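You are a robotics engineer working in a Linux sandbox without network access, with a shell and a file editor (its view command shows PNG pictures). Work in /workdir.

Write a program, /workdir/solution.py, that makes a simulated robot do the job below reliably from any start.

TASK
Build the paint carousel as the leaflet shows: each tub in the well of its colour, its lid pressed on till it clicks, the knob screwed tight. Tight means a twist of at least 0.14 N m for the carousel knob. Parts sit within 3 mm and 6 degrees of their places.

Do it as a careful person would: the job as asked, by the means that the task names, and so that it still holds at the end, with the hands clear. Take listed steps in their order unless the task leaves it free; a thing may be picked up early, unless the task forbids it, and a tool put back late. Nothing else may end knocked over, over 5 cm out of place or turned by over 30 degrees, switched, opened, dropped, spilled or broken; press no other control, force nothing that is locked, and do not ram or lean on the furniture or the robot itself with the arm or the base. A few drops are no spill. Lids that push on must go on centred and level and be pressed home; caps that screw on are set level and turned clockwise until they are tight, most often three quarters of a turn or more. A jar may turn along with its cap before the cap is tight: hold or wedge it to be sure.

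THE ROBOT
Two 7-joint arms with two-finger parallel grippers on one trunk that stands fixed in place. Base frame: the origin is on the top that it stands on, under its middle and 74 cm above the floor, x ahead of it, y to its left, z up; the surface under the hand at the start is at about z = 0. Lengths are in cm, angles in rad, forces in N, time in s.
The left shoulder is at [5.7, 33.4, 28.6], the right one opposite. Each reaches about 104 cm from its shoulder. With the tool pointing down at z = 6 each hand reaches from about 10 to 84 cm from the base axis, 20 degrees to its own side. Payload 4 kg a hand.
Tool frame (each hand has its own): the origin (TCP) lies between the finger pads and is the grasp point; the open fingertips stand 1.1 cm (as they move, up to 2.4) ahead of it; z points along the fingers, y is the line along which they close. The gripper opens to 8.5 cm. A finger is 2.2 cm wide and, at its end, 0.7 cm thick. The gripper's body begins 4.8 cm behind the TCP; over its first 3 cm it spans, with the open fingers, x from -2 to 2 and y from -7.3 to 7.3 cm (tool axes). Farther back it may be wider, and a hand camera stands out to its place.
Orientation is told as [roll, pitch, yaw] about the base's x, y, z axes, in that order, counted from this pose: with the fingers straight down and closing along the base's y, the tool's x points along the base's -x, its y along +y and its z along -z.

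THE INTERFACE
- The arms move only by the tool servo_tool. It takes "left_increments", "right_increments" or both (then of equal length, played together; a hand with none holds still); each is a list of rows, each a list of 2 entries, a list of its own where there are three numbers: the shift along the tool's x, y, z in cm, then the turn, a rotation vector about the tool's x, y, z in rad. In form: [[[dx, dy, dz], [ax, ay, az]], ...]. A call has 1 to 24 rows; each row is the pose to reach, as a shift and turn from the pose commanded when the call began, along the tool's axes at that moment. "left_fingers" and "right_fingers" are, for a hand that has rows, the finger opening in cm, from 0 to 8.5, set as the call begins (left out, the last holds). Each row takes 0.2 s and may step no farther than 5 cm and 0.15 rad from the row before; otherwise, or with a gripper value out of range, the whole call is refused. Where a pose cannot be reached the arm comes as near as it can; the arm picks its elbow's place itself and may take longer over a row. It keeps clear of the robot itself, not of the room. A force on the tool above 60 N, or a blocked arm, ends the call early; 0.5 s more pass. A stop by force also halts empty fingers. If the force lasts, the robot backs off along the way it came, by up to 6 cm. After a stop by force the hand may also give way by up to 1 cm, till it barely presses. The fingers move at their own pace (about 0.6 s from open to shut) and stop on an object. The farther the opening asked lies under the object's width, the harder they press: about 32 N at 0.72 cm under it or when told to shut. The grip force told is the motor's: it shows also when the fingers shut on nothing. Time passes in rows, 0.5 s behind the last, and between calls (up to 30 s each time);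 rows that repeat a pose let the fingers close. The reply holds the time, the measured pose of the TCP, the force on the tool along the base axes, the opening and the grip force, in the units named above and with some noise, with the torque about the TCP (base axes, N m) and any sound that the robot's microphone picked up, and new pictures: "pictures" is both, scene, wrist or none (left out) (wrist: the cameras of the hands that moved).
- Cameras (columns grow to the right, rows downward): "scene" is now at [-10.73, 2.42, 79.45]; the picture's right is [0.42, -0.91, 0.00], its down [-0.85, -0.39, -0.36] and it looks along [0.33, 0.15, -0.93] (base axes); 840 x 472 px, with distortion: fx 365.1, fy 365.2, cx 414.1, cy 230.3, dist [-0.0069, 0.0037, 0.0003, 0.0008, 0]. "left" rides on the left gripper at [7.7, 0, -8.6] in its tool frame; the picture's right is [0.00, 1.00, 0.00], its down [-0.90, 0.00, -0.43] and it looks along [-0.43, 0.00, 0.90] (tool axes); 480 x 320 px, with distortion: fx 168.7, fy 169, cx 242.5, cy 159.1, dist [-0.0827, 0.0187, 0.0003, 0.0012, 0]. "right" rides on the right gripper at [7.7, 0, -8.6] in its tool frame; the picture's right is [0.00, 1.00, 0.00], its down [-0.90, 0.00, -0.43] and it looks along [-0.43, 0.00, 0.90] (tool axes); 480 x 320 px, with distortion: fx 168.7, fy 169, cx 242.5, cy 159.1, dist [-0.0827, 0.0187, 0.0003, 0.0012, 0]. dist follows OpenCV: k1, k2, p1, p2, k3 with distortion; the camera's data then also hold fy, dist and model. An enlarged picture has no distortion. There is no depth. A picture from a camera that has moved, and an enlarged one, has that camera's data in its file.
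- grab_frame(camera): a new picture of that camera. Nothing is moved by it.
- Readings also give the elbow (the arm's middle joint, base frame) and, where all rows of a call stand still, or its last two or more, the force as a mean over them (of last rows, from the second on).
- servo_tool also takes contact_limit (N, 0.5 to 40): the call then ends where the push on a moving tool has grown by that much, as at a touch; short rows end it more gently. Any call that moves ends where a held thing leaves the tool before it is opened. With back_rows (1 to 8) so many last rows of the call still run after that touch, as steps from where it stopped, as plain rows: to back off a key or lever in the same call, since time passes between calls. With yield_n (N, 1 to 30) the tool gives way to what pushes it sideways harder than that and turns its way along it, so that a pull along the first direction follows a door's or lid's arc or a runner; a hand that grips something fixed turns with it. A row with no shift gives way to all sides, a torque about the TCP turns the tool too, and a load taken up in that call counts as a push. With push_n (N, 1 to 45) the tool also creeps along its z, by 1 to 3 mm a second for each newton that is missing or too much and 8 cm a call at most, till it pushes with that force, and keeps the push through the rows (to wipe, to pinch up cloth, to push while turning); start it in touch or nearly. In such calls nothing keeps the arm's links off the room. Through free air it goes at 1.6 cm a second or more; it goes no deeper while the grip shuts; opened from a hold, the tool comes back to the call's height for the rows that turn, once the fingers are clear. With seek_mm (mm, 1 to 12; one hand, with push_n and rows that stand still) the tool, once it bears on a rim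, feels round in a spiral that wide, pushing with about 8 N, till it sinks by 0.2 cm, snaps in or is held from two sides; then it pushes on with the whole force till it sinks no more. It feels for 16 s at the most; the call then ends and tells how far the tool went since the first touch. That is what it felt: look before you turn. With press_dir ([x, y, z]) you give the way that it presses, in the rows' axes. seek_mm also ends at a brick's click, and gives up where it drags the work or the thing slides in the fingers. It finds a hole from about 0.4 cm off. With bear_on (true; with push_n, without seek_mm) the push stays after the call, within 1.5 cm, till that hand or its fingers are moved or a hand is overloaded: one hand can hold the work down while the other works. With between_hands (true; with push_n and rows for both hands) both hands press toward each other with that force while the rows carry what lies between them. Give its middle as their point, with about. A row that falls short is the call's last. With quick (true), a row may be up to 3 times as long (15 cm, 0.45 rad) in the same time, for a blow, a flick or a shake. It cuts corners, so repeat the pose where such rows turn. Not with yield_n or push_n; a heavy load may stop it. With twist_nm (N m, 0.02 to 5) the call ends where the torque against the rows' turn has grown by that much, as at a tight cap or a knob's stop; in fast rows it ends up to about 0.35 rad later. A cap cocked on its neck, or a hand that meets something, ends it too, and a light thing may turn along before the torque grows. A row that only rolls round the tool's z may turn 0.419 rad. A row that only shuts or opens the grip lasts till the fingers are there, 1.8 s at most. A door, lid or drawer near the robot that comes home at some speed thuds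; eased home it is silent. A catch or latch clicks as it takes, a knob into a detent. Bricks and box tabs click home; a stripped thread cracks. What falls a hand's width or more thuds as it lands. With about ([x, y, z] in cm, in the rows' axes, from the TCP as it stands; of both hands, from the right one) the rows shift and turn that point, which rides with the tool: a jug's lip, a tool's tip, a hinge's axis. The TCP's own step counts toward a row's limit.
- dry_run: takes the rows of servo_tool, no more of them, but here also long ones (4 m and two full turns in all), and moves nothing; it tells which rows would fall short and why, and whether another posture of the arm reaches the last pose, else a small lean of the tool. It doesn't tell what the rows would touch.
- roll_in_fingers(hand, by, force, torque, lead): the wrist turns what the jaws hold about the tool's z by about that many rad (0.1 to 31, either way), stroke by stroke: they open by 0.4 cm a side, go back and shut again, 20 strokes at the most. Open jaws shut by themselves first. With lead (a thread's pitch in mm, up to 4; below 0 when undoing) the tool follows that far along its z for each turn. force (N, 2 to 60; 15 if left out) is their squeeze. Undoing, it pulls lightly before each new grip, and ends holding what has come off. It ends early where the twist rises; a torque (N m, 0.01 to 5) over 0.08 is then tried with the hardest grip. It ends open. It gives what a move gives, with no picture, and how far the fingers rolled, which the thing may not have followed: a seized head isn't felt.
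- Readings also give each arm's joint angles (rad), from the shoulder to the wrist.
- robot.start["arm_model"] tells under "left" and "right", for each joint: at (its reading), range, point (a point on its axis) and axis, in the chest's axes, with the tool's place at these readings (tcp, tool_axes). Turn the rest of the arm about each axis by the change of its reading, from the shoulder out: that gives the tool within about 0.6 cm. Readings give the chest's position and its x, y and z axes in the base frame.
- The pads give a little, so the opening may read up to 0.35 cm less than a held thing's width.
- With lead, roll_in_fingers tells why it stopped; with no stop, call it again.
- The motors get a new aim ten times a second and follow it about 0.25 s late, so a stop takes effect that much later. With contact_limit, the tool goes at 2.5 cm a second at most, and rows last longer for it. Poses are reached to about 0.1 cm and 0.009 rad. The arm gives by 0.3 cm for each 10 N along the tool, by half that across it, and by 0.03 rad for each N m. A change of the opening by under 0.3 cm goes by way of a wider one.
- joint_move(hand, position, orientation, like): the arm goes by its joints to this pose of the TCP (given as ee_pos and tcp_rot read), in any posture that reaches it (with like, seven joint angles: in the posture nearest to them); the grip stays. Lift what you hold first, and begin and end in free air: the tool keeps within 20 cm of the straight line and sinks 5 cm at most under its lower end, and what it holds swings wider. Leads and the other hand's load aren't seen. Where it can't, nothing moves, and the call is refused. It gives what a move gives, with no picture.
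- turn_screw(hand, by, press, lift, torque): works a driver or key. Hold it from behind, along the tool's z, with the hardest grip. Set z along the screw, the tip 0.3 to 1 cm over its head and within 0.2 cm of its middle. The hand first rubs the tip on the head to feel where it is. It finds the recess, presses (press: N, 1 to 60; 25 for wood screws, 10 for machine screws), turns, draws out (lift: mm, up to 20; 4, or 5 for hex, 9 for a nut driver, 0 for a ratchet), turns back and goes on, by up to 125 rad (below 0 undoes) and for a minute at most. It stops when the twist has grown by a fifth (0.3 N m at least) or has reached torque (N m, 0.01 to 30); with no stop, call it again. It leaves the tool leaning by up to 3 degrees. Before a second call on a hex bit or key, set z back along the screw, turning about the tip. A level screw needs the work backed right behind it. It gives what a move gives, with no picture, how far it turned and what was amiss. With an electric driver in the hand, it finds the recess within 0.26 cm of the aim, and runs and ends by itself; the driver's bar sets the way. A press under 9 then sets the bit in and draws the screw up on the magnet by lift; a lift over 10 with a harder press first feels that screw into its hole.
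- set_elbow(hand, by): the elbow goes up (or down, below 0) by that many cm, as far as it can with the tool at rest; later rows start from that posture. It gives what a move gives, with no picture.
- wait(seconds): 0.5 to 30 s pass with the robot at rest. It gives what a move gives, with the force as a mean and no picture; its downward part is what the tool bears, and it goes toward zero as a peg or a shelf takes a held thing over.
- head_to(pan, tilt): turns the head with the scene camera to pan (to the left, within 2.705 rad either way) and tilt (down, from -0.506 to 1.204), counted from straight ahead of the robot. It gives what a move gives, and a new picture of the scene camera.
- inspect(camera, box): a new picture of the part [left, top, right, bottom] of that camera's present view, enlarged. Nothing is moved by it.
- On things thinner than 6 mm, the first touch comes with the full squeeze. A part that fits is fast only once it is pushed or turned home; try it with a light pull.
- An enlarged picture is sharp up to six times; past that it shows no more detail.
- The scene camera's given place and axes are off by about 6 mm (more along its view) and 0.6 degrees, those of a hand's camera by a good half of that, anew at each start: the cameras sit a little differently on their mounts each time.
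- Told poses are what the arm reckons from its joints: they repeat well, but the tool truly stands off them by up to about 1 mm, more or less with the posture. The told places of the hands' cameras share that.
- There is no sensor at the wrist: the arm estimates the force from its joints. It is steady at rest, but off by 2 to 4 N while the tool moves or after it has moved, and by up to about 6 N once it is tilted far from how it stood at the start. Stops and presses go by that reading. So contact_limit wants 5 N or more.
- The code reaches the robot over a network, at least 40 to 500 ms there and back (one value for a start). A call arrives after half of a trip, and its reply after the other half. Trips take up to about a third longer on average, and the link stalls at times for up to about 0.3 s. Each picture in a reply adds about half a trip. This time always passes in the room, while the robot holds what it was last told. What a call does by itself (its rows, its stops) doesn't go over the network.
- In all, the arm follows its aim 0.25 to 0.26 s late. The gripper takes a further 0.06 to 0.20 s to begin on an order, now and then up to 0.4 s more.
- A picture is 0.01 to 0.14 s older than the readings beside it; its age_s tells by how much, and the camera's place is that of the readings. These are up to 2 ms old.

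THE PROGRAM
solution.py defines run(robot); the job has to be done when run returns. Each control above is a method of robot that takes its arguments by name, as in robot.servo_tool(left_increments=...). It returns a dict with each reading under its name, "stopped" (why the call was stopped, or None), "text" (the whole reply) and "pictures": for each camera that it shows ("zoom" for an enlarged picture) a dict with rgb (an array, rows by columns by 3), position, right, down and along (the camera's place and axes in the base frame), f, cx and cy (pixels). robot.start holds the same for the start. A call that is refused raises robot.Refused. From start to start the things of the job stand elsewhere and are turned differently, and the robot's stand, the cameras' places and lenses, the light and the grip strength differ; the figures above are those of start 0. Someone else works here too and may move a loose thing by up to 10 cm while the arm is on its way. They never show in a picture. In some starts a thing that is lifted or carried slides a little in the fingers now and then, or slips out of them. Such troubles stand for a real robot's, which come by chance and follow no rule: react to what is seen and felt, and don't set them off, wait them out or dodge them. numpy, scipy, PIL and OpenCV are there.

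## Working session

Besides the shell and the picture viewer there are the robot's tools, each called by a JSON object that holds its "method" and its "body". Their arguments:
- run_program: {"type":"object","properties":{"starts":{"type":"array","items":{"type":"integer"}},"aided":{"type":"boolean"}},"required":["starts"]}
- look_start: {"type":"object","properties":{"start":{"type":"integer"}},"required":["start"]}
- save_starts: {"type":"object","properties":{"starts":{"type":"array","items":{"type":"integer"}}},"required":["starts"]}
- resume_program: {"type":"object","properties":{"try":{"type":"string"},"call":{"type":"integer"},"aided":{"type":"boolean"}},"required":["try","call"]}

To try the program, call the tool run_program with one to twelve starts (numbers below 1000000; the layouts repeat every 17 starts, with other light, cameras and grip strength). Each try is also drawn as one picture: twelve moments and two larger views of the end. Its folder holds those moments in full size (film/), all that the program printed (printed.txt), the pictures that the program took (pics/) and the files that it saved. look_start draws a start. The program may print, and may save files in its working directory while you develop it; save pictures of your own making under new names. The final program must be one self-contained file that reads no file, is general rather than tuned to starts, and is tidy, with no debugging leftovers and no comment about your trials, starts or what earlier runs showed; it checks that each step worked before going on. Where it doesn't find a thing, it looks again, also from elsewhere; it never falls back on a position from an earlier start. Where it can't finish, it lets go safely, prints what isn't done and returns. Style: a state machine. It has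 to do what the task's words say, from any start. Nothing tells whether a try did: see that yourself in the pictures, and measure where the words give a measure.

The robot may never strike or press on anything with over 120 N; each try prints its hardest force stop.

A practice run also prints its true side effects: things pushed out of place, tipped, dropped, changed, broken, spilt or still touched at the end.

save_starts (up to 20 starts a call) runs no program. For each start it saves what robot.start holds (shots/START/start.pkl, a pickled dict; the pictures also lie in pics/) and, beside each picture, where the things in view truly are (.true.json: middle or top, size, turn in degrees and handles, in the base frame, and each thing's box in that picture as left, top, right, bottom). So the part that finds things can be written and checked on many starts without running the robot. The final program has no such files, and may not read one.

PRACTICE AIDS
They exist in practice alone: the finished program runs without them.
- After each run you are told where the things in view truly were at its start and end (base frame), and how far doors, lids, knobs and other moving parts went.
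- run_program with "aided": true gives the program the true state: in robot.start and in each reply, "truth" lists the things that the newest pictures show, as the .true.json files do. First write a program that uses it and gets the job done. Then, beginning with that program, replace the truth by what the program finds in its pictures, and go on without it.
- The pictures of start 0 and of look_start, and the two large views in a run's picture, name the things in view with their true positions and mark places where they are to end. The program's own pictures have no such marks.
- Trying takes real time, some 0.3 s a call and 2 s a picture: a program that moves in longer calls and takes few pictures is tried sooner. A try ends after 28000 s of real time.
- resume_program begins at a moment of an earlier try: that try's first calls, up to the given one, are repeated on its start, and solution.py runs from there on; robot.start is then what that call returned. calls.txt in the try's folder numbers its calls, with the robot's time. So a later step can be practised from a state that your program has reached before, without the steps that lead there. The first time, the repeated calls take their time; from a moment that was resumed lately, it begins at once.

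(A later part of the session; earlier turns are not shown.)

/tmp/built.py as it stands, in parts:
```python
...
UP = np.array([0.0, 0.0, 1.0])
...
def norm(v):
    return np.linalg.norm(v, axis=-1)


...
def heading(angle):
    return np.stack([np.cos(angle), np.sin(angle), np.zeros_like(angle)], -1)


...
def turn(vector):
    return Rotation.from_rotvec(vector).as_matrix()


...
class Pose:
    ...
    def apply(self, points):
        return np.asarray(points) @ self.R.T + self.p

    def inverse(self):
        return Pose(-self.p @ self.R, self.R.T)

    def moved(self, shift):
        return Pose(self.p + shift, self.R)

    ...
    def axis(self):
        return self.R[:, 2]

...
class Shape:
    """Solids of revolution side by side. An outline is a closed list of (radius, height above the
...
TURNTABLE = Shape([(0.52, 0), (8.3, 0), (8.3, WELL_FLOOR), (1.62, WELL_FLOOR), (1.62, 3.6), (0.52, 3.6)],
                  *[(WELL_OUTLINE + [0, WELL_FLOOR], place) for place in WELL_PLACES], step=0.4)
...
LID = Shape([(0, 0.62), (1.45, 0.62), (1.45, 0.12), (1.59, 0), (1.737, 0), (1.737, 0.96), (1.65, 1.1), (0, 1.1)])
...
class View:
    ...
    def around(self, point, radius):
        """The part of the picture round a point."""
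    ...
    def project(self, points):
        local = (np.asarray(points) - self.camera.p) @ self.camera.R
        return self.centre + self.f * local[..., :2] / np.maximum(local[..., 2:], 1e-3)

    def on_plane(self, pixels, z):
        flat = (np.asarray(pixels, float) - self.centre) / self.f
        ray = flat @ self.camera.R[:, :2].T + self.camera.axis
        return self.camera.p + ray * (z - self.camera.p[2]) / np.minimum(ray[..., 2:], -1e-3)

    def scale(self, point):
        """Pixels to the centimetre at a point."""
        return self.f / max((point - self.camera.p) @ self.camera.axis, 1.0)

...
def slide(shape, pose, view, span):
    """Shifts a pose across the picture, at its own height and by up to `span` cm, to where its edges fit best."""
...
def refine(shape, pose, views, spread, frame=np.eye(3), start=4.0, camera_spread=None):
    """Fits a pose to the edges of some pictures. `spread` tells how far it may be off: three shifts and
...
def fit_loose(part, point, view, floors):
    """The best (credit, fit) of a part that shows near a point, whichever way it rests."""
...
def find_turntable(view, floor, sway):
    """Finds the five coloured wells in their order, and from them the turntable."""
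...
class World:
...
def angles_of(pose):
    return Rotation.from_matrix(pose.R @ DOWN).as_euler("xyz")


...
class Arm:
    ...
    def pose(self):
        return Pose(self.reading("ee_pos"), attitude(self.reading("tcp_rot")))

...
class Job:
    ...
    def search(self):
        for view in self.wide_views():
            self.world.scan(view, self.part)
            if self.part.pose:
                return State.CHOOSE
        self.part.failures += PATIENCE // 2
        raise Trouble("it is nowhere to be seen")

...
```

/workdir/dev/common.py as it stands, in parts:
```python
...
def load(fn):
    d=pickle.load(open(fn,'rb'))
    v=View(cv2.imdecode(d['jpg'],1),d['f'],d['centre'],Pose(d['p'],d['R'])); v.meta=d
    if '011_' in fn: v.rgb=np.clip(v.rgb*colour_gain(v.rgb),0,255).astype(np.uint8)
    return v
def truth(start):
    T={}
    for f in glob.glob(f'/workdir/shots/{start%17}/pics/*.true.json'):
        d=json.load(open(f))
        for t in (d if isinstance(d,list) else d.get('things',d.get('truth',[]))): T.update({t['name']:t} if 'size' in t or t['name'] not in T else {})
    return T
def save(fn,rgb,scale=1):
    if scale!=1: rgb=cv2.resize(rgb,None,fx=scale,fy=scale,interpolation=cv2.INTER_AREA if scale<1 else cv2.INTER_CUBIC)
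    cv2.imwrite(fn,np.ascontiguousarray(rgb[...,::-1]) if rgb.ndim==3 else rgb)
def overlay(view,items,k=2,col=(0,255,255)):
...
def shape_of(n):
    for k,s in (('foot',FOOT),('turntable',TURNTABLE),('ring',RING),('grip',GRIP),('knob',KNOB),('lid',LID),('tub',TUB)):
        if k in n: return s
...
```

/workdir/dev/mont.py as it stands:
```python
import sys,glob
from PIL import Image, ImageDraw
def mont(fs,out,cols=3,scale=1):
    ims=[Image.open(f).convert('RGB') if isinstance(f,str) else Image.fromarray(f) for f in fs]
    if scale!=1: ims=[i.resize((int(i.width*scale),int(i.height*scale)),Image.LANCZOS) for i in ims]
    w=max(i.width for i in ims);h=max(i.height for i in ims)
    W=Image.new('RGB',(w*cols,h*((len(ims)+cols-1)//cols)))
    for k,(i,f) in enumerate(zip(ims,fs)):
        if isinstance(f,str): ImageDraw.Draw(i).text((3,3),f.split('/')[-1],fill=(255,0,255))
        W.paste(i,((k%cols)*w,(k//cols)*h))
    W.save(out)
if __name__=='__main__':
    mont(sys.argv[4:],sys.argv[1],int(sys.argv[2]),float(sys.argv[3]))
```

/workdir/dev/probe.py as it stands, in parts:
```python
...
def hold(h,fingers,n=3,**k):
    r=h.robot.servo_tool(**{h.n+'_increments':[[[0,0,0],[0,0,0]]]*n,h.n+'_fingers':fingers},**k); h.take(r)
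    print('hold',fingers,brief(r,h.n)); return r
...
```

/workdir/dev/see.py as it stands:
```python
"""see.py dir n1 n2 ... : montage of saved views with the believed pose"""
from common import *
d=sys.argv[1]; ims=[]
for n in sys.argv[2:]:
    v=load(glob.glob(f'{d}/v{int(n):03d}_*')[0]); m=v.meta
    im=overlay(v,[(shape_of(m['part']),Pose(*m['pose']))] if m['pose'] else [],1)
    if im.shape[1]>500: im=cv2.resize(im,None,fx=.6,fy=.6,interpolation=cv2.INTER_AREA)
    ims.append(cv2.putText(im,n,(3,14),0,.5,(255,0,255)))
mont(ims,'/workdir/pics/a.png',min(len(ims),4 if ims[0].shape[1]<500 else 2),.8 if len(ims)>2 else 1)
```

```bash
cd /workdir; cat > /tmp/t1.py <<'EOF'
import sys; sys.path.insert(0,'dev')
from common import *
np.set_printoptions(precision=3,suppress=True,linewidth=200)
d='runs/020_start33'
ims=[]
for n in (23,24,25,26,28,31):
    v=load(glob.glob(f'{d}/v{n:03d}_*')[0]); M=v.meta; tool=Pose(*M['tool']); T=M['truth']['carousel turntable']
    print(n,tool.p,angles_of(tool),M['pose'][0],np.degrees(Pose(*M['pose']).tilt),T,tool.inverse().apply(T[0]))
    ims.append(overlay(v,[(TURNTABLE,tool*Pose(*M['hold']) if n>25 else Pose(*M['pose']))],k=1,col=(255,0,255)))
save('pics/a.png',np.vstack([np.hstack(ims[:3]),np.hstack(ims[3:])]))
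EOF
python /tmp/t1.py
```

```text
23 [38.99 49.74 12.41] [ 0.005 -0.    -2.1  ] [38.94  49.711  2.268] 3.2841051666092245 ([39.1, 49.5, 2.3], 3, 73.0) [-0.152  0.166 10.111]
24 [35.18 42.29 11.91] [ 0.027 -0.044 -2.096] [39.05  49.494  2.205] 3.2605387401054946 ([39.1, 49.5, 2.3], 3, 73.0) [ 8.618 -0.473  9.23 ]
25 [39.   49.9   7.34] [ 0.029 -0.058 -2.096] [39.05  49.494  2.205] 3.2605387401054946 ([39.1, 49.5, 2.3], 3, 73.0) [-0.003  0.141  5.055]
26 [35.19 -2.31 17.58] [ 0.     0.002 -2.101] [39.056 49.501  2.223] 3.178786814552742 ([35.2, -2.3, 14.6], 0, 74.0) [0.008 0.004 2.98 ]
28 [40.48  6.79 17.67] [-0.003  0.007 -2.101] [39.056 49.501  2.223] 3.178786814552742 ([40.5, 6.8, 14.6], 1, 74.0) [-0.003  0.021  3.07 ]
31 [40.43  6.89 17.72] [-0.002  0.002 -2.101] [39.056 49.501  2.223] 3.178786814552742 ([40.4, 6.9, 14.7], 0, 74.0) [-0.013 -0.025  3.02 ]
```

View /workdir/pics/a.png

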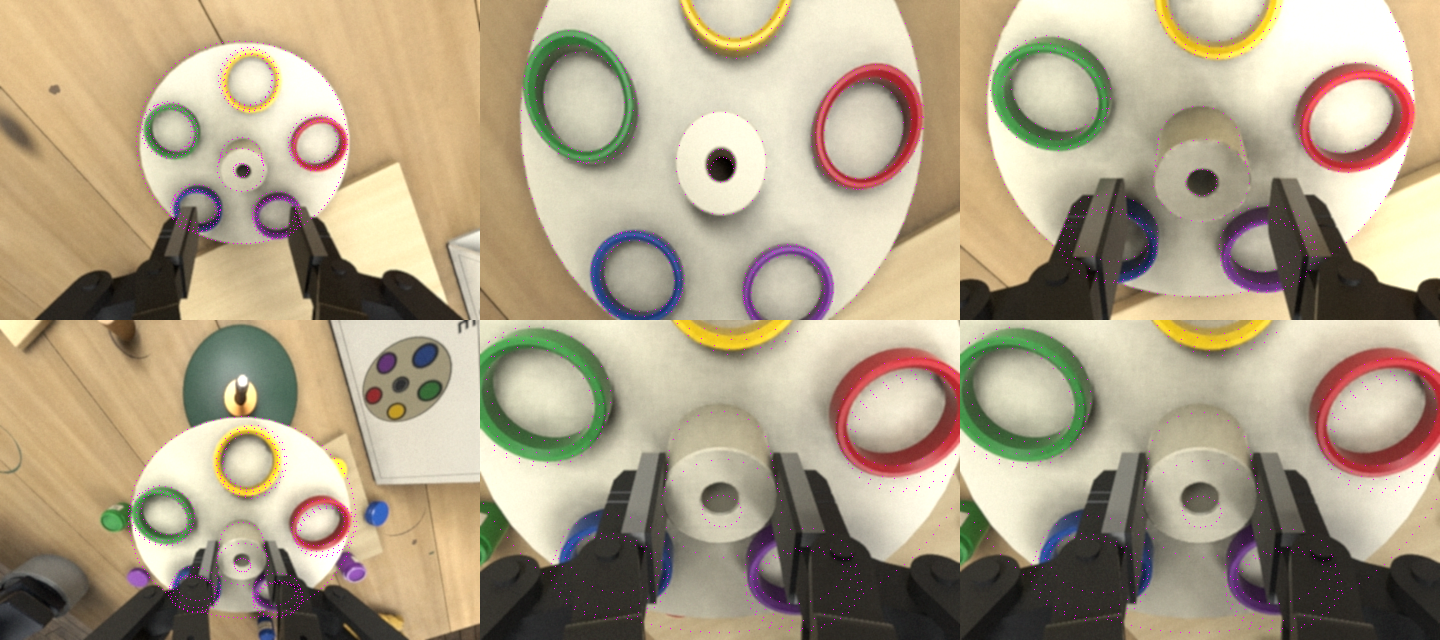

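```bash
cd /workdir; cat > /tmp/t1.py <<'EOF'
import sys,re; sys.path.insert(0,'dev')
from common import *
np.set_printoptions(precision=2,suppress=True,linewidth=200)
vec=lambda s: np.array(s.split(),float)
for d in sorted(glob.glob('runs/0[12]*/log.txt')):
    for l in open(d):
        if m:=re.search(r'GRASP (.*)',l): name=m[1]
        if m:=re.search(r'took \[(.*?)\] t(\S+) (.*)',l): h0,t0,rest=vec(m[1]),float(m[2]),m[3]
        if (m:=re.search(r'hold v(\d+) \[(.*?)\] t(\S+) .*true \[(.*?)\]',l)) and '020' in d:
            h,t,T=vec(m[2]),float(m[3]),vec(m[4])
            if norm(T-h0)>0.25 or abs(t-t0)>2: print(d[5:16],name,m[1],'true-took',T-h0,'seen-true',h-T,t0,t,rest)
EOF
python /tmp/t1.py; grep -v "supports\|locate\|   at " runs/020_start26/log.txt | sed -n '/APPROACH purple lid/,$p' | cut -c1-190 | sed 's/the force on the tool change.//' | head -90
```

```text
020_start21 turntable  32 true-took [0.13 0.03 0.25] seen-true [-0.06 -0.08  0.13] 180.0 179.7 3.28 20.4
020_start22 red lid  98 true-took [ 0.02  0.11 -0.03] seen-true [ 0.   -0.14  0.  ] 173.0 175.7 3.48 29.4
020_start26 yellow tub  73 true-took [-0.03 -0.29 -0.02] seen-true [0.01 0.33 0.03] 172.9 172.5 3.17 19.6
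020_start26 blue tub  100 true-took [ 0.01 -0.07  0.49] seen-true [ 0.07  0.12 -0.22] 179.9 174.4 3.17 18.2
020_start26 purple lid  154 true-took [ 0.43 -0.1  -0.01] seen-true [-0.09  0.1  -0.05] 119.9 135.9 3.44 19.6
020_start26 purple lid  155 true-took [ 0.31  0.03 -0.08] seen-true [0.03 0.03 0.14] 119.9 119.6 3.44 19.6
020_start26 purple lid  156 true-took [ 0.39 -0.01 -0.05] seen-true [-0.11  0.    0.05] 119.9 136.4 3.44 19.6
020_start26 purple lid  157 true-took [ 0.35  0.   -0.07] seen-true [-0.08 -0.02  0.09] 119.9 137.6 3.44 19.6
020_start26 purple lid  158 true-took [ 0.35  0.   -0.06] seen-true [-0.1  -0.02  0.1 ] 119.9 137.3 3.44 19.6
020_start26 purple lid  169 true-took [ 0.27 -0.18  0.12] seen-true [-0.24  0.23 -0.15] 119.7 118.9 3.44 18.3
020_start26 purple lid  175 true-took [ 0.22 -0.13  0.09] seen-true [-0.29  0.16  0.05] 180.0 179.6 3.44 19.0
020_start31 green lid  123 true-took [-0.01 -0.02 -0.25] seen-true [-0.03 -0.02 -0.03] 179.7 179.4 3.47 27.4
020_start32 green lid  109 true-took [0.21 0.   0.24] seen-true [ 0.01 -0.02  0.08] 179.9 177.0 3.43 27.1
[1076] APPROACH purple lid [29.23 19.03  1.27] t2.1
[1079]     fit v141 purple lid 14.7 0.73 [29.86 19.18  0.69] t0.4 true ([29.8, 19.1, 0.6], 0, -101.0)
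[1079] GRASP purple lid 
[1103]     took [-0.15  0.    2.01] t173.2 3.44 17.8
[1105] CARRY purple lid 
[1106]   !!! TROUBLE carry purple lid it left the fingers [31.22 22.89 15.95]
[1106] RECOVER purple lid 
[1106] APPROACH purple lid [31.32 22.87  1.  ] t0.3
[1108]     fit v144 purple lid 22.3 0.67 [31.25 22.1   0.55] t179.3 true ([31.5, 22.2, 0.6], 180, 67.0)
[1108] GRASP purple lid 
[1121]     took [0.68 0.   2.15] t30.3 3.47 18.3
[1123] SET_DOWN purple lid 
[1123]     hold v147 [0.64 0.03 2.18] t29.4 mis [-0.04  0.03  0.03] true [0.53 0.13 2.17]
[1130]       call servo {'contact_limit': 7} stopped in row 14 (right hand):  [21.06, 3.14, 2.66] F [4.2, 0.5, 0.9] T [-0.08, 0.15, 0.43] 
[1133] APPROACH purple lid [19.57  4.78  2.16] t89.7
[1136]     fit v148 purple lid 10.3 0.42 [19.33  5.04  2.33] t89.2 true ([19.6, 4.9, 1.8], 90, 43.0)
[1136] GRASP purple lid 
[1146]   !!! TROUBLE grasp purple lid it has moved [21.19  2.93  7.32]
[1146] RECOVER purple lid 
[1147] APPROACH purple lid [18.98  5.33  2.09] t90.0
[1162]     fit v151 purple lid 7.1 0.59 [19.64  5.06  2.04] t89.5 true ([19.6, 4.9, 1.8], 90, 43.0)
[1162] GRASP purple lid 
[1174]     took [ 0.05 -0.    1.93] t119.9 3.44 19.6
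[1176] SET_DOWN purple lid 
[1176]     hold v154 [0.39 0.   1.87] t135.9 mis [ 0.34  0.   -0.07] true [ 0.48 -0.1   1.92]
[1182]       call servo {'contact_limit': 7} stopped in row 5 (left hand):    [28.18, -0.89, 3.45] F [0.0, -2.0, -0.5] T [0.18, 0.1, -0.21] 
[1183]       call servo {'contact_limit': 7} stopped in row 4 (left hand):    [28.13, -0.86, 3.46] F [1.4, 0.6, 1.7] T [0.01, 0.23, -0.2] 
[1185]       call servo {'contact_limit': 7} stopped in row 4 (left hand):    [28.14, -0.85, 3.44] F [0.4, 0.1, 0.4] T [0.06, 0.31, -0.13] 
[1185]   !!! TROUBLE set_down purple lid something is in the way there [28.14 -0.85  3.44]
[1185] RECOVER purple lid 
[1186] SET_DOWN purple lid 
[1186]     hold v155 [0.39 0.06 1.99] t119.6 mis [-0.    0.05  0.13] true [0.36 0.03 1.85]
[1192]       call servo {'contact_limit': 7} stopped in row 5 (left hand):    [38.45, -8.66, 3.14] F [2.8, -0.7, 0.7] T [0.23, 0.33, -0.56] 
[1194]       call servo {'contact_limit': 7} stopped in row 5 (left hand):    [38.47, -8.65, 3.15] F [2.3, -1.4, 0.5] T [0.23, 0.19, -0.31] 
[1196]       call servo {'contact_limit': 7} stopped in row 5 (left hand):    [38.47, -8.63, 3.16] F [1.2, 0.1, -1.4] T [-0.02, -0.01, -0.11] 
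[1196]   !!! TROUBLE set_down purple lid something is in the way there [38.47 -8.63  3.16]
[1196] RECOVER purple lid 
[1197] SET_DOWN purple lid 
[1197]     hold v156 [ 0.33 -0.01  1.93] t136.4 mis [-0.06 -0.07 -0.06] true [ 0.44 -0.01  1.88]
[1201]       call servo {'contact_limit': 7} stopped in row 6 (left hand):    [33.58, -8.98, 3.55] F [2.2, -1.3, 0.0] T [0.24, 0.26, -0.24] 
[1203]       call servo {'contact_limit': 7} stopped in row 5 (left hand):    [33.63, -8.98, 3.56] F [0.9, -1.7, -1.4] T [0.06, 0.15, -0.18] 
[1204]       call servo {'contact_limit': 7} stopped in row 5 (left hand):    [33.59, -9.03, 3.56] F [1.2, -3.0, 0.0] T [0.38, 0.26, -0.28] 
[1204]   !!! TROUBLE set_down purple lid something is in the way there [33.59 -9.03  3.56]
[1204] RECOVER purple lid 
[1206] SET_DOWN purple lid 
[1206]     hold v157 [ 0.32 -0.02  1.95] t137.6 mis [-0.01 -0.01  0.02] true [0.4  0.   1.86]
[1210]       call servo {'contact_limit': 7} stopped in row 6 (left hand):    [29.49, -6.17, 3.59] F [0.9, -2.1, -0.5] T [0.13, 0.4, -0.2] 
[1212]       call servo {'contact_limit': 7} stopped in row 5 (left hand):    [29.63, -6.21, 3.58] F [1.3, -2.2, -0.5] T [0.31, 0.26, -0.08] 
[1213]       call servo {'contact_limit': 7} stopped in row 4 (left hand):    [29.58, -6.24, 3.59] F [0.7, -2.3, -0.5] T [0.1, 0.21, -0.07] 
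[1213]   !!! TROUBLE set_down purple lid something is in the way there [29.58 -6.24  3.59]
[1213] RECOVER purple lid 
[1215] SET_DOWN purple lid 
[1215]     hold v158 [ 0.3  -0.02  1.97] t137.3 mis [-0.03  0.    0.02] true [0.4  0.   1.87]
[1221]       call servo {'contact_limit': 7} stopped in row 11 (left hand):   [20.74, 5.87, 2.69] F [0.1, -1.9, -0.1] T [0.3, 0.16, 0.1] 
[1224] APPROACH purple lid [19.53  4.88  1.45] t0.3
[1240]     fit v159 purple lid 27.1 0.71 [19.35  4.96  0.67] t179.8 true ([19.6, 5.1, 0.6], 180, -35.0)
[1240] GRASP purple lid 
[1251]     took [ 0.6 -0.   2.2] t29.8 3.4 18.5
[1253] SET_DOWN purple lid 
[1253]     hold v162 [0.49 0.04 2.16] t29.6 mis [-0.12  0.04 -0.04] true [0.64 0.06 2.27]
[1264] APPROACH purple lid [19.47  4.85  1.56] t89.7
[1267]     fit v163 purple lid 10.7 0.43 [19.77  4.92  2.18] t89.3 true ([19.9, 5.1, 1.8], 90, -125.0)
[1267] GRASP purple lid 
[1276]   !!! TROUBLE grasp purple lid it has moved [17.4   6.48  7.13]
[1276] RECOVER purple lid 
[1278] APPROACH purple lid [19.9   4.85  2.11] t90.0
[1280]     fit v166 purple lid 14.5 0.58 [19.78  5.22  2.05] t89.8 true ([19.9, 5.1, 1.8], 90, -125.0)
[1280] GRASP purple lid 
[1295]     took [-0.07  0.    2.01] t119.7 3.44 18.3
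[1296] SET_DOWN purple lid 
[1296]     hold v169 [-0.04  0.05  1.98] t118.9 mis [ 0.03  0.05 -0.03] true [ 0.2  -0.18  2.13]
[1305]       call servo {'contact_limit': 7} stopped in row 17 (right hand):  [18.18, 5.8, 1.83] F [1.2, 1.5, -1.7] T [-0.16, -0.19, -0.5] 
[1308] APPROACH purple lid [19.56  4.78  0.85] t0.3
[1310]     fit v170 purple lid 15.5 0.64 [19.63  4.74  0.79] t7.3 true ([19.8, 4.9, 0.6], 0, -179.0)
[1310] GRASP purple lid 
[1320]     took [-0.05 -0.    1.91] t180.0 3.44 19.0
[1321] CARRY purple lid 
[1326]     hold v175 [-0.12  0.03  2.05] t179.6 mis [-0.07  0.03  0.15] true [ 0.17 -0.13  2.  ]
[1326] MOUNT purple lid [38.78 20.84  7.55]
[1332]       call servo {'right_fingers': 4.8} None HEARD snap [38.88, 20.84, 9.6] F [-0.4, -0.4, -1.9] T [0.18, -0.04, -0.28] 
[1334] CHECK purple lid 
[1335]     sits v176 True [38.86 20.83  7.71] t0.3 true ([39.0, 20.9, 7.6], 0, -179.0)
[1335] PRESS purple lid [38.86 20.83  7.71] t0.3
[1344]       call servo {'push_n': 20} None  [39.04, 21.11, 10.1] F [0.1, -5.3, 20.3] T [0.09, 0.31, -0.19] 
[1344] CHECK purple lid 
[1346]     sits v177 True [38.93 20.84  7.68] t0.2 true ([39.1, 20.9, 7.6], 0, -180.0)
[1346] REVIEW purple lid 
[1347]     sits v179 True [41.21 15.7  11.18] t0.7 true ([41.4, 15.7, 11.2], 0, -48.0)
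[1347]     sits v180 True [35.48 15.    7.65] t0.6 true ([35.6, 15.1, 7.5], 0, 126.0)
[1347]     sits v181 True [40.09 10.02  7.65] t0.4 true ([40.2, 10.0, 7.5], 0, 112.0)
```

```bash
cd /workdir; cat > /tmp/t1.py <<'EOF'
import sys; sys.path.insert(0,'dev')
from common import *
np.set_printoptions(precision=3,suppress=True,linewidth=200)
d='runs/020_start26'
ims=[]
for n in (148,149,150,154,155,147,164,165,100):
    v=load(glob.glob(f'{d}/v{n:03d}_*')[0]); M=v.meta; tool=Pose(*M['tool'])
    ims.append(overlay(v,[(shape_of(M['part']),tool*Pose(*M['hold']) if n in(154,155,147,100) else Pose(*M['pose']))],k=1,col=(0,255,255)))
save('pics/a.png',np.vstack([np.hstack(ims[:3]),np.hstack(ims[3:6]),np.hstack(ims[6:])]))
print({k:v.get('size') for k,v in truth(0).items()})
EOF
python /tmp/t1.py
```

```text
{'carousel foot': [13.0, 13.0, 11.1], 'bearing ring': [3.4, 3.4, 1.1], 'carousel turntable': [16.6, 16.6, 3.6], 'red paint tub': [3.2, 3.2, 3.8], 'yellow paint tub': [3.2, 3.2, 3.8], 'green paint tub': [3.2, 3.2, 3.8], 'blue paint tub': [3.2, 3.2, 3.8], 'purple paint tub': [3.2, 3.2, 3.8], 'carrying grip': [2.4, 2.4, 3.6], 'red tub lid': [3.5, 3.5, 1.1], 'yellow tub lid': [3.5, 3.5, 1.1], 'green tub lid': [3.5, 3.5, 1.1], 'blue tub lid': [3.5, 3.5, 1.1], 'purple tub lid': [3.5, 3.5, 1.1], 'carousel knob': [3.2, 3.2, 1.8], 'carousel leaflet': [42.0, 19.3, 26.5]}
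```

View /workdir/pics/a.png

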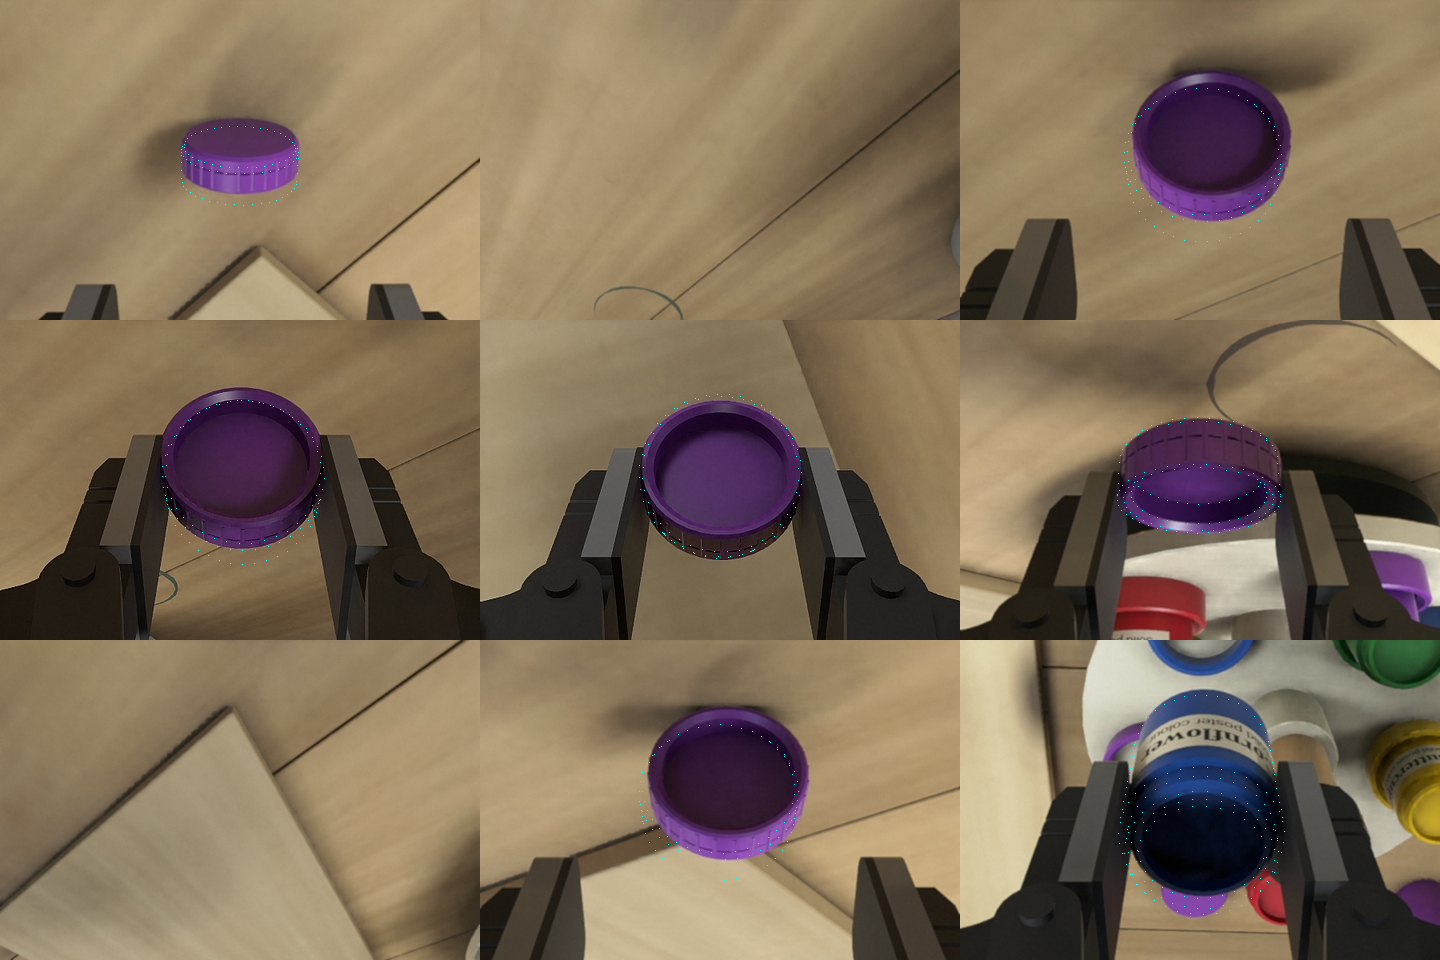

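```bash
cd /workdir; grep -v "locate\|   at " runs/020_start33/log.txt | sed -n '/left the fingers/,$p' | cut -c1-150 | head -40; ls runs/020_start33/*.pkl | tail -22 | xargs -n1 basename | tr '\n' ' '; python - <<'EOF'
import pickle,glob
for f in sorted(glob.glob('runs/020_start33/v*pkl'))[-20::6]: print(f[-24:],pickle.load(open(f,'rb'))['truth']['carousel turntable'])
EOF
python dev/see.py runs/020_start33 $(ls runs/020_start33/*.pkl | grep -v pan | tail -8 | sed 's/.*\/v0*\([0-9]*\)_.*/\1/')
```

```text
[275]   !!! TROUBLE carry turntable it left the fingers [39.7   5.3  17.83]
[275]     supports [0.79, 0.79, 0.45]
[275] RECOVER turntable 
[275] APPROACH turntable [39.69  5.29  2.25] t0.3
[291]     supports [0.36]
[291] GRASP turntable 
[306]   !!! TROUBLE grasp turntable it has moved [31.69  3.01  8.01]
[306]     supports [0.19, 0.25, 0.23]
[306] RECOVER turntable 
[308] APPROACH turntable [32.49  2.71  3.03] t7.2
[310]   !!! TROUBLE approach turntable it is not where it seemed to be [32.46  2.75 13.03]
[310]     supports [0.29]
[310] RECOVER turntable 
[311] SEARCH turntable 
[312]     scan v59 missing []
[312]     supports [0.41]
[312] APPROACH turntable [32.51  2.71  2.92] t4.7
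[315]   !!! TROUBLE approach turntable it is not where it seemed to be [32.49  2.69 12.89]
[315]     supports [0.32]
[315] RECOVER turntable 
[316] SEARCH turntable 
[318]     scan v61 missing []
[318]     supports [0.4]
[318] APPROACH turntable [32.52  2.71  2.84] t4.9
[321]   !!! TROUBLE approach turntable it is not where it seemed to be [32.47  2.7  12.87]
[321]     supports [0.3]
[321] RECOVER turntable 
[322] SEARCH turntable 
[324]     scan v63 missing []
[324]     supports [0.4]
[324] APPROACH turntable [32.55  2.73  2.8 ] t4.9
[326]   !!! TROUBLE approach turntable it is not where it seemed to be [32.55  2.74 12.81]
[326]     supports [0.29]
[326] RECOVER turntable 
[328] SEARCH turntable 
[329]     scan v65 missing []
[329]     supports [0.4]
[329] APPROACH turntable [32.47  2.72  2.88] t4.7
[332]   !!! TROUBLE approach turntable it is not where it seemed to be [32.4   2.67 12.83]
[332]     supports [0.32]
v045_carry_look.pkl v046_carry_look.pkl v047_carry_look.pkl v048_carry_look.pkl v049_set_down_look.pkl v050_carry_look.pkl v051_carry_look.pkl v052_carry_look.pkl v053_carry_look.pkl v054_carry_look.pkl v055_approach_look.pkl v056_grasp_look.pkl v057_grasp_look.pkl v058_approach_look.pkl v059_search_pan.pkl v060_approach_look.pkl v061_search_pan.pkl v062_approach_look.pkl v063_search_pan.pkl v064_approach_look.pkl v065_search_pan.pkl v066_approach_look.pkl rt33/v047_carry_look.pkl ([35.1, -2.3, 14.3], 0, 75.0)
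rt33/v053_carry_look.pkl ([35.1, -2.3, 13.8], 0, 74.0)
rt33/v059_search_pan.pkl ([32.4, 2.6, 3.7], 12, 61.0)
rt33/v065_search_pan.pkl ([32.4, 2.6, 3.7], 12, 61.0)
```

View /workdir/pics/a.png

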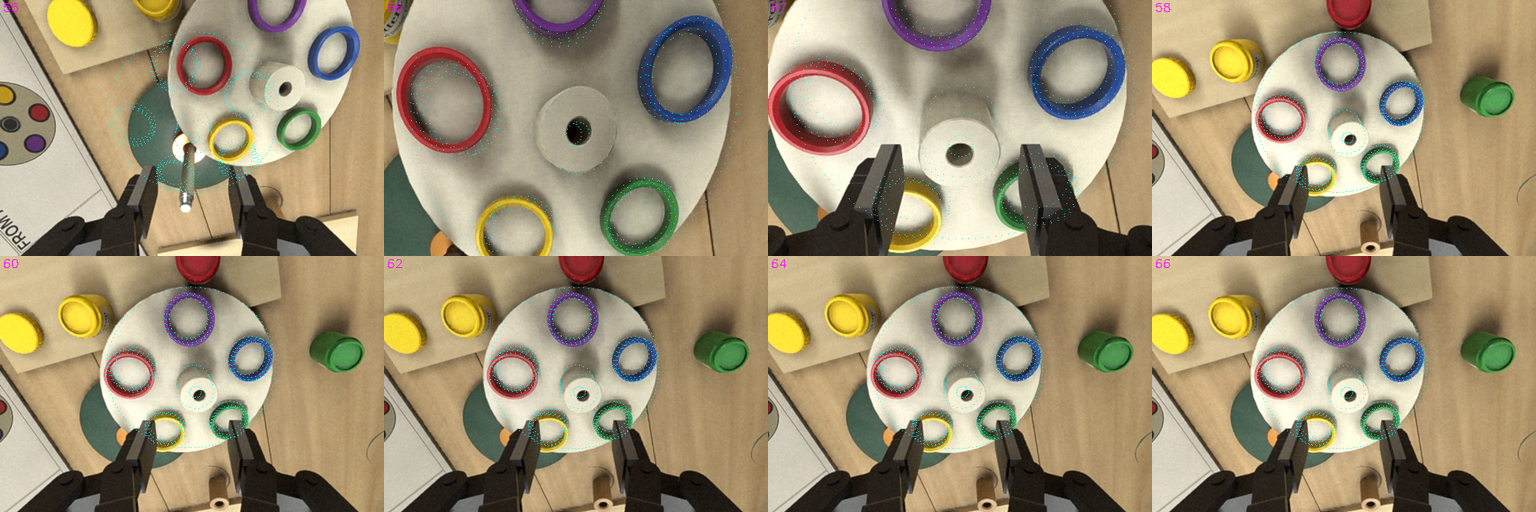

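```bash
cd /workdir; cat > /tmp/t1.py <<'EOF'
import sys,time; sys.path.insert(0,'dev')
from common import *
np.set_printoptions(precision=2,suppress=True,linewidth=200)
def loose(view,floor,mode):
    fit=find_turntable(view,floor,0.05); near=view.around(fit.pose.p,10); fits=[fit]
    sc=near.scale(fit.pose.p)
    if mode==1:
        for _ in range(2): fits.append(refine(TURNTABLE,fits[-1].pose,[near],[1,1,2,.3,.3,.2],start=0.5*sc))
    if mode==2:
        for R in turn(0.3*heading(np.arange(6.0))):
            g=Pose(view.on_plane(view.project(fit.pose.p),fit.pose.p[2]+1.5),R@fit.pose.R)
            fits.append(refine(TURNTABLE,slide(TURNTABLE,g,near,1.0).pose,[near],[1,1,2,.3,.3,.2],start=0.5*sc))
    return max(fits,key=lambda f:f.support)
fs=[glob.glob(f'runs/020_start33/v{n:03d}_*')[0] for n in (23,55,58,59,60,61,62,64,66)]
for f in fs:
    v=load(f); T=v.meta['truth']['carousel turntable']; out=[]
    for mode in (0,1,2):
        t=time.time(); r=loose(v,0.45,mode); out.append(f"{r.pose.p-T[0]} {np.degrees(r.pose.tilt):.0f} s{r.support:.2f} {time.time()-t:.1f}s")
    print(f[-22:],T[1],' | '.join(out))
EOF
python /tmp/t1.py
```

```text
v023_approach_look.pkl 3 [-0.05 -0.01 -0.09] 3 s0.65 0.3s | [-0.05 -0.01 -0.09] 3 s0.65 0.2s | [-0.05 -0.01 -0.09] 3 s0.65 0.3s
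v055_approach_look.pkl 12 [-0.03  0.26 -0.97] 5 s0.34 0.1s | [-0.09  0.02 -0.08] 12 s0.71 0.2s | [-0.09  0.02 -0.08] 12 s0.71 0.3s
v058_approach_look.pkl 12 [ 0.21  0.36 -1.27] 3 s0.31 0.1s | [-0.05  0.1  -0.03] 12 s0.64 0.2s | [-0.05  0.1  -0.03] 12 s0.64 0.3s
33/v059_search_pan.pkl 12 [ 0.11  0.11 -0.78] 5 s0.41 0.2s | [ 0.    0.1  -0.05] 12 s0.70 0.2s | [ 0.    0.1  -0.05] 12 s0.70 0.3s
v060_approach_look.pkl 12 [ 0.2   0.24 -1.06] 3 s0.32 0.1s | [-0.02  0.12  0.  ] 12 s0.63 0.2s | [-0.02  0.12  0.  ] 12 s0.63 0.2s
33/v061_search_pan.pkl 12 [ 0.12  0.11 -0.86] 5 s0.40 0.2s | [-0.01  0.1  -0.08] 12 s0.70 0.2s | [-0.01  0.1  -0.07] 12 s0.70 0.3s
v062_approach_look.pkl 12 [ 0.22  0.38 -1.22] 3 s0.31 0.1s | [-0.02  0.11 -0.  ] 12 s0.64 0.2s | [-0.02  0.11 -0.  ] 12 s0.64 0.2s
v064_approach_look.pkl 12 [ 0.2   0.18 -1.11] 2 s0.29 0.1s | [-0.03  0.11  0.  ] 12 s0.64 0.2s | [-0.03  0.11  0.  ] 12 s0.64 0.2s
v066_approach_look.pkl 12 [ 0.23  0.33 -1.23] 3 s0.31 0.1s | [-0.04  0.09 -0.01] 12 s0.64 0.2s | [-0.03  0.09 -0.01] 12 s0.64 0.2s
```

```bash
cd /workdir; cat > dev/holdtest.py <<'EOF'
from common import *
import re,time
np.set_printoptions(precision=2,suppress=True,linewidth=200)
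def tn(n): return {'turntable':'carousel turntable','knob':'carousel knob'}.get(n,n.replace(' tub',' paint tub').replace(' lid',' tub lid'))
def old(shape,hold,tool,view):
    fits=[]
    for tip in (0,-0.25,0.25):
        guess = slide(shape, tool * Pose(hold.p, turn([0, tip, 0]) @ hold.R), view, 1.0).pose
        fits.append(refine(shape, guess, [view], [0.3, 0.1, 0.15, 0.01, 0.1, 0.05], tool.R, start=7))
    return max(fits,key=lambda f:f.merit)
def new(shape,hold,tool,view):
    fits=[]
    for tip,sag in ((0,0),(0,.4),(0,.8),(-.25,.2),(.25,.2)):
        guess = slide(shape, (tool * Pose(hold.p, turn([0, tip, 0]) @ hold.R)).moved(-sag*UP), view, 1.0).pose
        f=refine(shape, guess, [view], [0.3, 0.1, 0.15, 0.01, 0.05, 0.05], tool.R, start=5)
        fits.append((f.support-0.03*(sag>0),f))
    return max(fits,key=lambda f:f[0])[1]
R={}
for d in sorted(glob.glob('runs/020_*'))[int(sys.argv[1])::int(sys.argv[2])]:
    for m in re.finditer(r'hold v(\d+)',open(d+'/log.txt').read()):
        v=load(glob.glob(f'{d}/v{int(m[1]):03d}_*')[0]); M=v.meta; tool,hold=Pose(*M['tool']),Pose(*M['hold']); sh=shape_of(M['part'])
        T=tool.inverse().apply(M['truth'][tn(M['part'])][0])
        if norm(T-hold.p)>0.3:
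            print(d[-2:],m[1],M['part'],T-hold.p,*[f"{(p:=tool.inverse()*(r:=f(sh,hold,tool,v)).pose).p-T} {np.degrees(p.tilt):.0f} {r.support:.2f}" for f in(old,new)]); continue
        for dz in (0,0.55):
            for f in (old,new):
                r=f(sh,hold.moved(-dz*UP),tool,v); p=tool.inverse()*r.pose
                R.setdefault((M['part'].split()[-1],dz,f.__name__),[]).append([*(p.p-T)[[0,2]],np.degrees(p.axis[0]-hold.axis[0]),r.support])
for k,v in sorted(R.items()): v=np.array(v); print(k,len(v),'mean',v.mean(0),'sd',v.std(0),'max',abs(v[:,:3]).max(0))
EOF
time python dev/holdtest.py 1 2
```

```text
26 100 blue tub [ 0.01 -0.07  0.49] [ 0.08  0.11 -0.19] 175 0.48 [-0.2   0.11  0.18] 179 0.66
26 154 purple lid [ 0.43 -0.1  -0.02] [ 0.15  0.06 -0.14] 106 0.55 [-0.43  0.07  0.39] 106 0.59
26 169 purple lid [ 0.26 -0.18  0.12] [-0.21  0.21 -0.15] 119 0.77 [-0.21  0.21 -0.15] 119 0.77
('grip', 0, 'new') 6 mean [-0.04  0.05 -0.16  0.71] sd [0.06 0.04 0.11 0.04] max [0.12 0.08 0.31]
('grip', 0, 'old') 6 mean [-0.04  0.05 -0.16  0.71] sd [0.06 0.04 0.1  0.05] max [0.12 0.09 0.3 ]
('grip', 0.55, 'new') 6 mean [-0.04  0.05 -0.16  0.71] sd [0.06 0.04 0.11 0.04] max [0.11 0.08 0.3 ]
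('grip', 0.55, 'old') 6 mean [ 0.03 -0.05 -0.27  0.62] sd [0.16 0.13 2.43 0.11] max [0.27 0.25 4.45]
('knob', 0, 'new') 8 mean [-0.02  0.04  0.38  0.72] sd [0.07 0.06 0.16 0.05] max [0.14 0.13 0.57]
('knob', 0, 'old') 8 mean [-0.02  0.04  0.37  0.72] sd [0.07 0.06 0.16 0.05] max [0.14 0.13 0.56]
('knob', 0.55, 'new') 8 mean [-0.02  0.04  0.37  0.71] sd [0.07 0.06 0.17 0.05] max [0.14 0.13 0.58]
('knob', 0.55, 'old') 8 mean [ 0.12 -0.12 -0.97  0.56] sd [0.15 0.2  1.41 0.15] max [0.45 0.55 3.9 ]
('lid', 0, 'new') 35 mean [-0.04  0.03  0.16  0.72] sd [0.08 0.06 1.13 0.08] max [0.33 0.34 5.34]
('lid', 0, 'old') 35 mean [-0.03  0.03  0.12  0.71] sd [0.07 0.04 2.5  0.08] max [ 0.19  0.12 10.39]
('lid', 0.55, 'new') 35 mean [-0.03  0.02 -0.31  0.71] sd [0.07 0.04 1.85 0.08] max [ 0.19  0.11 10.31]
('lid', 0.55, 'old') 35 mean [ 0.13 -0.15  1.44  0.59] sd [0.22 0.21 5.82 0.15] max [ 0.66  0.66 15.3 ]
('ring', 0, 'new') 8 mean [-0.    0.05 -0.15  0.76] sd [0.09 0.03 0.23 0.05] max [0.16 0.1  0.5 ]
('ring', 0, 'old') 8 mean [-0.    0.05 -0.15  0.76] sd [0.09 0.03 0.23 0.05] max [0.16 0.1  0.5 ]
('ring', 0.55, 'new') 8 mean [ 0.01  0.03 -0.23  0.76] sd [0.09 0.03 0.23 0.05] max [0.17 0.09 0.61]
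('ring', 0.55, 'old') 8 mean [ 0.01  0.03 -0.24  0.76] sd [0.09 0.03 0.23 0.05] max [0.17 0.09 0.62]
('tub', 0, 'new') 28 mean [-0.06  0.1  -0.56  0.7 ] sd [0.05 0.04 0.22 0.04] max [0.15 0.22 0.89]
('tub', 0, 'old') 28 mean [-0.06  0.1  -0.56  0.69] sd [0.05 0.04 0.22 0.04] max [0.15 0.22 0.89]
('tub', 0.55, 'new') 28 mean [-0.06  0.1  -0.56  0.7 ] sd [0.05 0.04 0.22 0.04] max [0.15 0.22 0.89]
('tub', 0.55, 'old') 28 mean [ 0.32 -0.35  4.34  0.43] sd [0.19 0.22 5.15 0.1 ] max [ 0.57  0.66 13.32]
('turntable', 0, 'new') 5 mean [-0.09  0.1  -0.17  0.54] sd [0.05 0.03 0.12 0.02] max [0.16 0.12 0.29]
('turntable', 0, 'old') 5 mean [-0.09  0.1  -0.17  0.54] sd [0.05 0.03 0.12 0.02] max [0.16 0.12 0.29]
('turntable', 0.55, 'new') 5 mean [-0.09  0.09 -0.18  0.54] sd [0.05 0.03 0.12 0.02] max [0.16 0.12 0.3 ]
('turntable', 0.55, 'old') 5 mean [ 0.04 -0.05 -0.41  0.41] sd [0.19 0.16 0.35 0.1 ] max [0.37 0.31 0.95]
real	0m13.115s
user	0m13.056s
sys	0m0.307s
```

```bash
cd /workdir; cat > /tmp/t2.py <<'EOF'
import sys; sys.path.insert(0,'dev')
src=open('dev/holdtest.py').read().split('R={}')[0]; exec(src)
V=[]
for d in sorted(glob.glob('runs/020_*')):
    for m in re.finditer(r'hold v(\d+)',open(d+'/log.txt').read()):
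        v=load(glob.glob(f'{d}/v{int(m[1]):03d}_*')[0])
        if 'lid' in v.meta['part']: V.append(v)
E=[load(glob.glob(f'runs/020_start26/v{n:03d}_*')[0]) for n in (144,148,151,159,163,166,170)]
def mk(r=1.737,mid=None,top=(1.65,0.96),bot=0):
    o=[(0, 0.62), (1.45, 0.62), (1.45, 0.12), (1.59, 0), (r, 0)]+([(r,mid),(r-0.002,mid)] if mid else [])+[(r-0.002*bool(mid), top[1]), (top[0], 1.1), (0, 1.1)]
    return Shape(o)
w=World([(0,0,1,1)]); P=w.lids[4]
for name,sh in dict(base=mk(),m50=mk(mid=.5),m58=mk(mid=.58),m65=mk(mid=.65),r175=mk(1.75),t1=mk(top=(1.62,.98)),t2=mk(top=(1.60,.96)),t3=mk(top=(1.65,1.0)),t4=mk(1.75,top=(1.63,.98))).items():
    A=[]
    for v in V:
        M=v.meta; tool,hold=Pose(*M['tool']),Pose(*M['hold']); T=tool.inverse().apply(M['truth'][tn(M['part'])][0])
        if norm(T-hold.p)>0.3: continue
        for dz in (0,.55):
            r=new(sh,hold.moved(-dz*UP),tool,v); p=tool.inverse()*r.pose; A.append([*(p.p-T)[[0,2]],np.degrees(p.axis[0]-hold.axis[0]),r.support])
    A=np.array(A); P.shape=sh; out=[]
    for v in E:
        c,f=fit_loose(P,v.meta['pose'][0],v,[0,.9]); T=v.meta['truth']['purple tub lid']; out.append(f"{c:.0f}/{f.support:.2f}/{norm(f.pose.p-T[0]):.1f}/{f.pose.axis@v.meta['pose'][1][:,2]:.0f}")
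    print(name,A.mean(0),A.std(0),'bad',(abs(A[:,2])>2).sum(),(abs(A[:,0])>.22).sum(),len(A),*out)
v=V[3]; M=v.meta; f=new(LID,Pose(*M['hold']),Pose(*M['tool']),v); a=v.around(f.pose.p,1.9)
v=V[20]; M=v.meta; g=new(LID,Pose(*M['hold']),Pose(*M['tool']),v); b=v.around(g.pose.p,1.9)
mont([overlay(a,[(LID,f.pose)],3,(255,0,255)),overlay(b,[(LID,g.pose)],3)],'pics/a.png',2,1)
EOF
python /tmp/t2.py
```

```text
base [-0.03  0.02 -0.02  0.71] [0.07 0.05 1.18 0.07] bad 6 1 128 22/0.67/0.3/-1 10/0.42/0.6/-1 7/0.59/0.3/1 27/0.71/0.3/-1 11/0.43/0.4/-1 15/0.58/0.3/-1 16/0.64/0.3/1
m50 [-0.03  0.02 -0.15  0.6 ] [0.07 0.04 1.49 0.07] bad 6 0 128 24/0.59/0.3/-1 11/0.41/0.6/-1 9/0.58/0.4/1 27/0.63/0.3/-1 12/0.43/0.4/-1 14/0.49/0.4/-1 16/0.59/0.3/1
m58 [-0.02  0.02 -0.05  0.58] [0.07 0.04 1.47 0.07] bad 6 1 128 22/0.60/0.3/-1 13/0.58/0.2/1 4/0.48/0.3/1 27/0.62/0.3/-1 13/0.56/0.3/1 16/0.56/0.2/-1 17/0.58/0.3/1
m65 [-0.03  0.03 -0.11  0.59] [0.08 0.04 1.44 0.07] bad 6 2 128 23/0.59/0.3/-1 14/0.60/0.2/1 10/0.62/0.2/-1 27/0.64/0.3/-1 14/0.62/0.3/1 15/0.53/0.3/-1 16/0.59/0.3/1
r175 [-0.06  0.06  0.19  0.7 ] [0.07 0.04 1.16 0.06] bad 6 2 128 21/0.67/0.3/-1 11/0.40/0.4/-1 7/0.58/0.3/1 28/0.72/0.3/-1 11/0.41/0.3/-1 15/0.58/0.2/-1 16/0.66/0.3/1
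t1 [-0.   -0.01  0.56  0.65] [0.07 0.04 1.25 0.05] bad 5 0 128 23/0.67/0.3/-1 11/0.44/0.5/-1 7/0.60/0.4/1 27/0.71/0.3/-1 11/0.45/0.4/-1 16/0.61/0.3/-1 15/0.61/0.3/1
t2 [ 0.01 -0.04  0.35  0.59] [0.08 0.05 2.08 0.04] bad 8 1 128 22/0.67/0.3/-1 13/0.61/0.2/1 8/0.59/0.4/1 27/0.71/0.3/-1 11/0.43/0.5/-1 16/0.60/0.4/-1 16/0.59/0.3/1
t3 [-0.04  0.04  0.32  0.71] [0.07 0.04 1.2  0.06] bad 5 2 128 22/0.67/0.3/-1 13/0.70/0.1/1 4/0.60/0.3/1 27/0.70/0.3/-1 11/0.46/0.4/-1 15/0.61/0.3/-1 15/0.63/0.3/1
t4 [-0.06  0.06  0.53  0.65] [0.07 0.04 1.25 0.05] bad 5 2 128 22/0.67/0.3/-1 11/0.42/0.4/-1 7/0.59/0.3/1 27/0.72/0.3/-1 11/0.44/0.3/-1 15/0.60/0.2/-1 15/0.61/0.3/1
```

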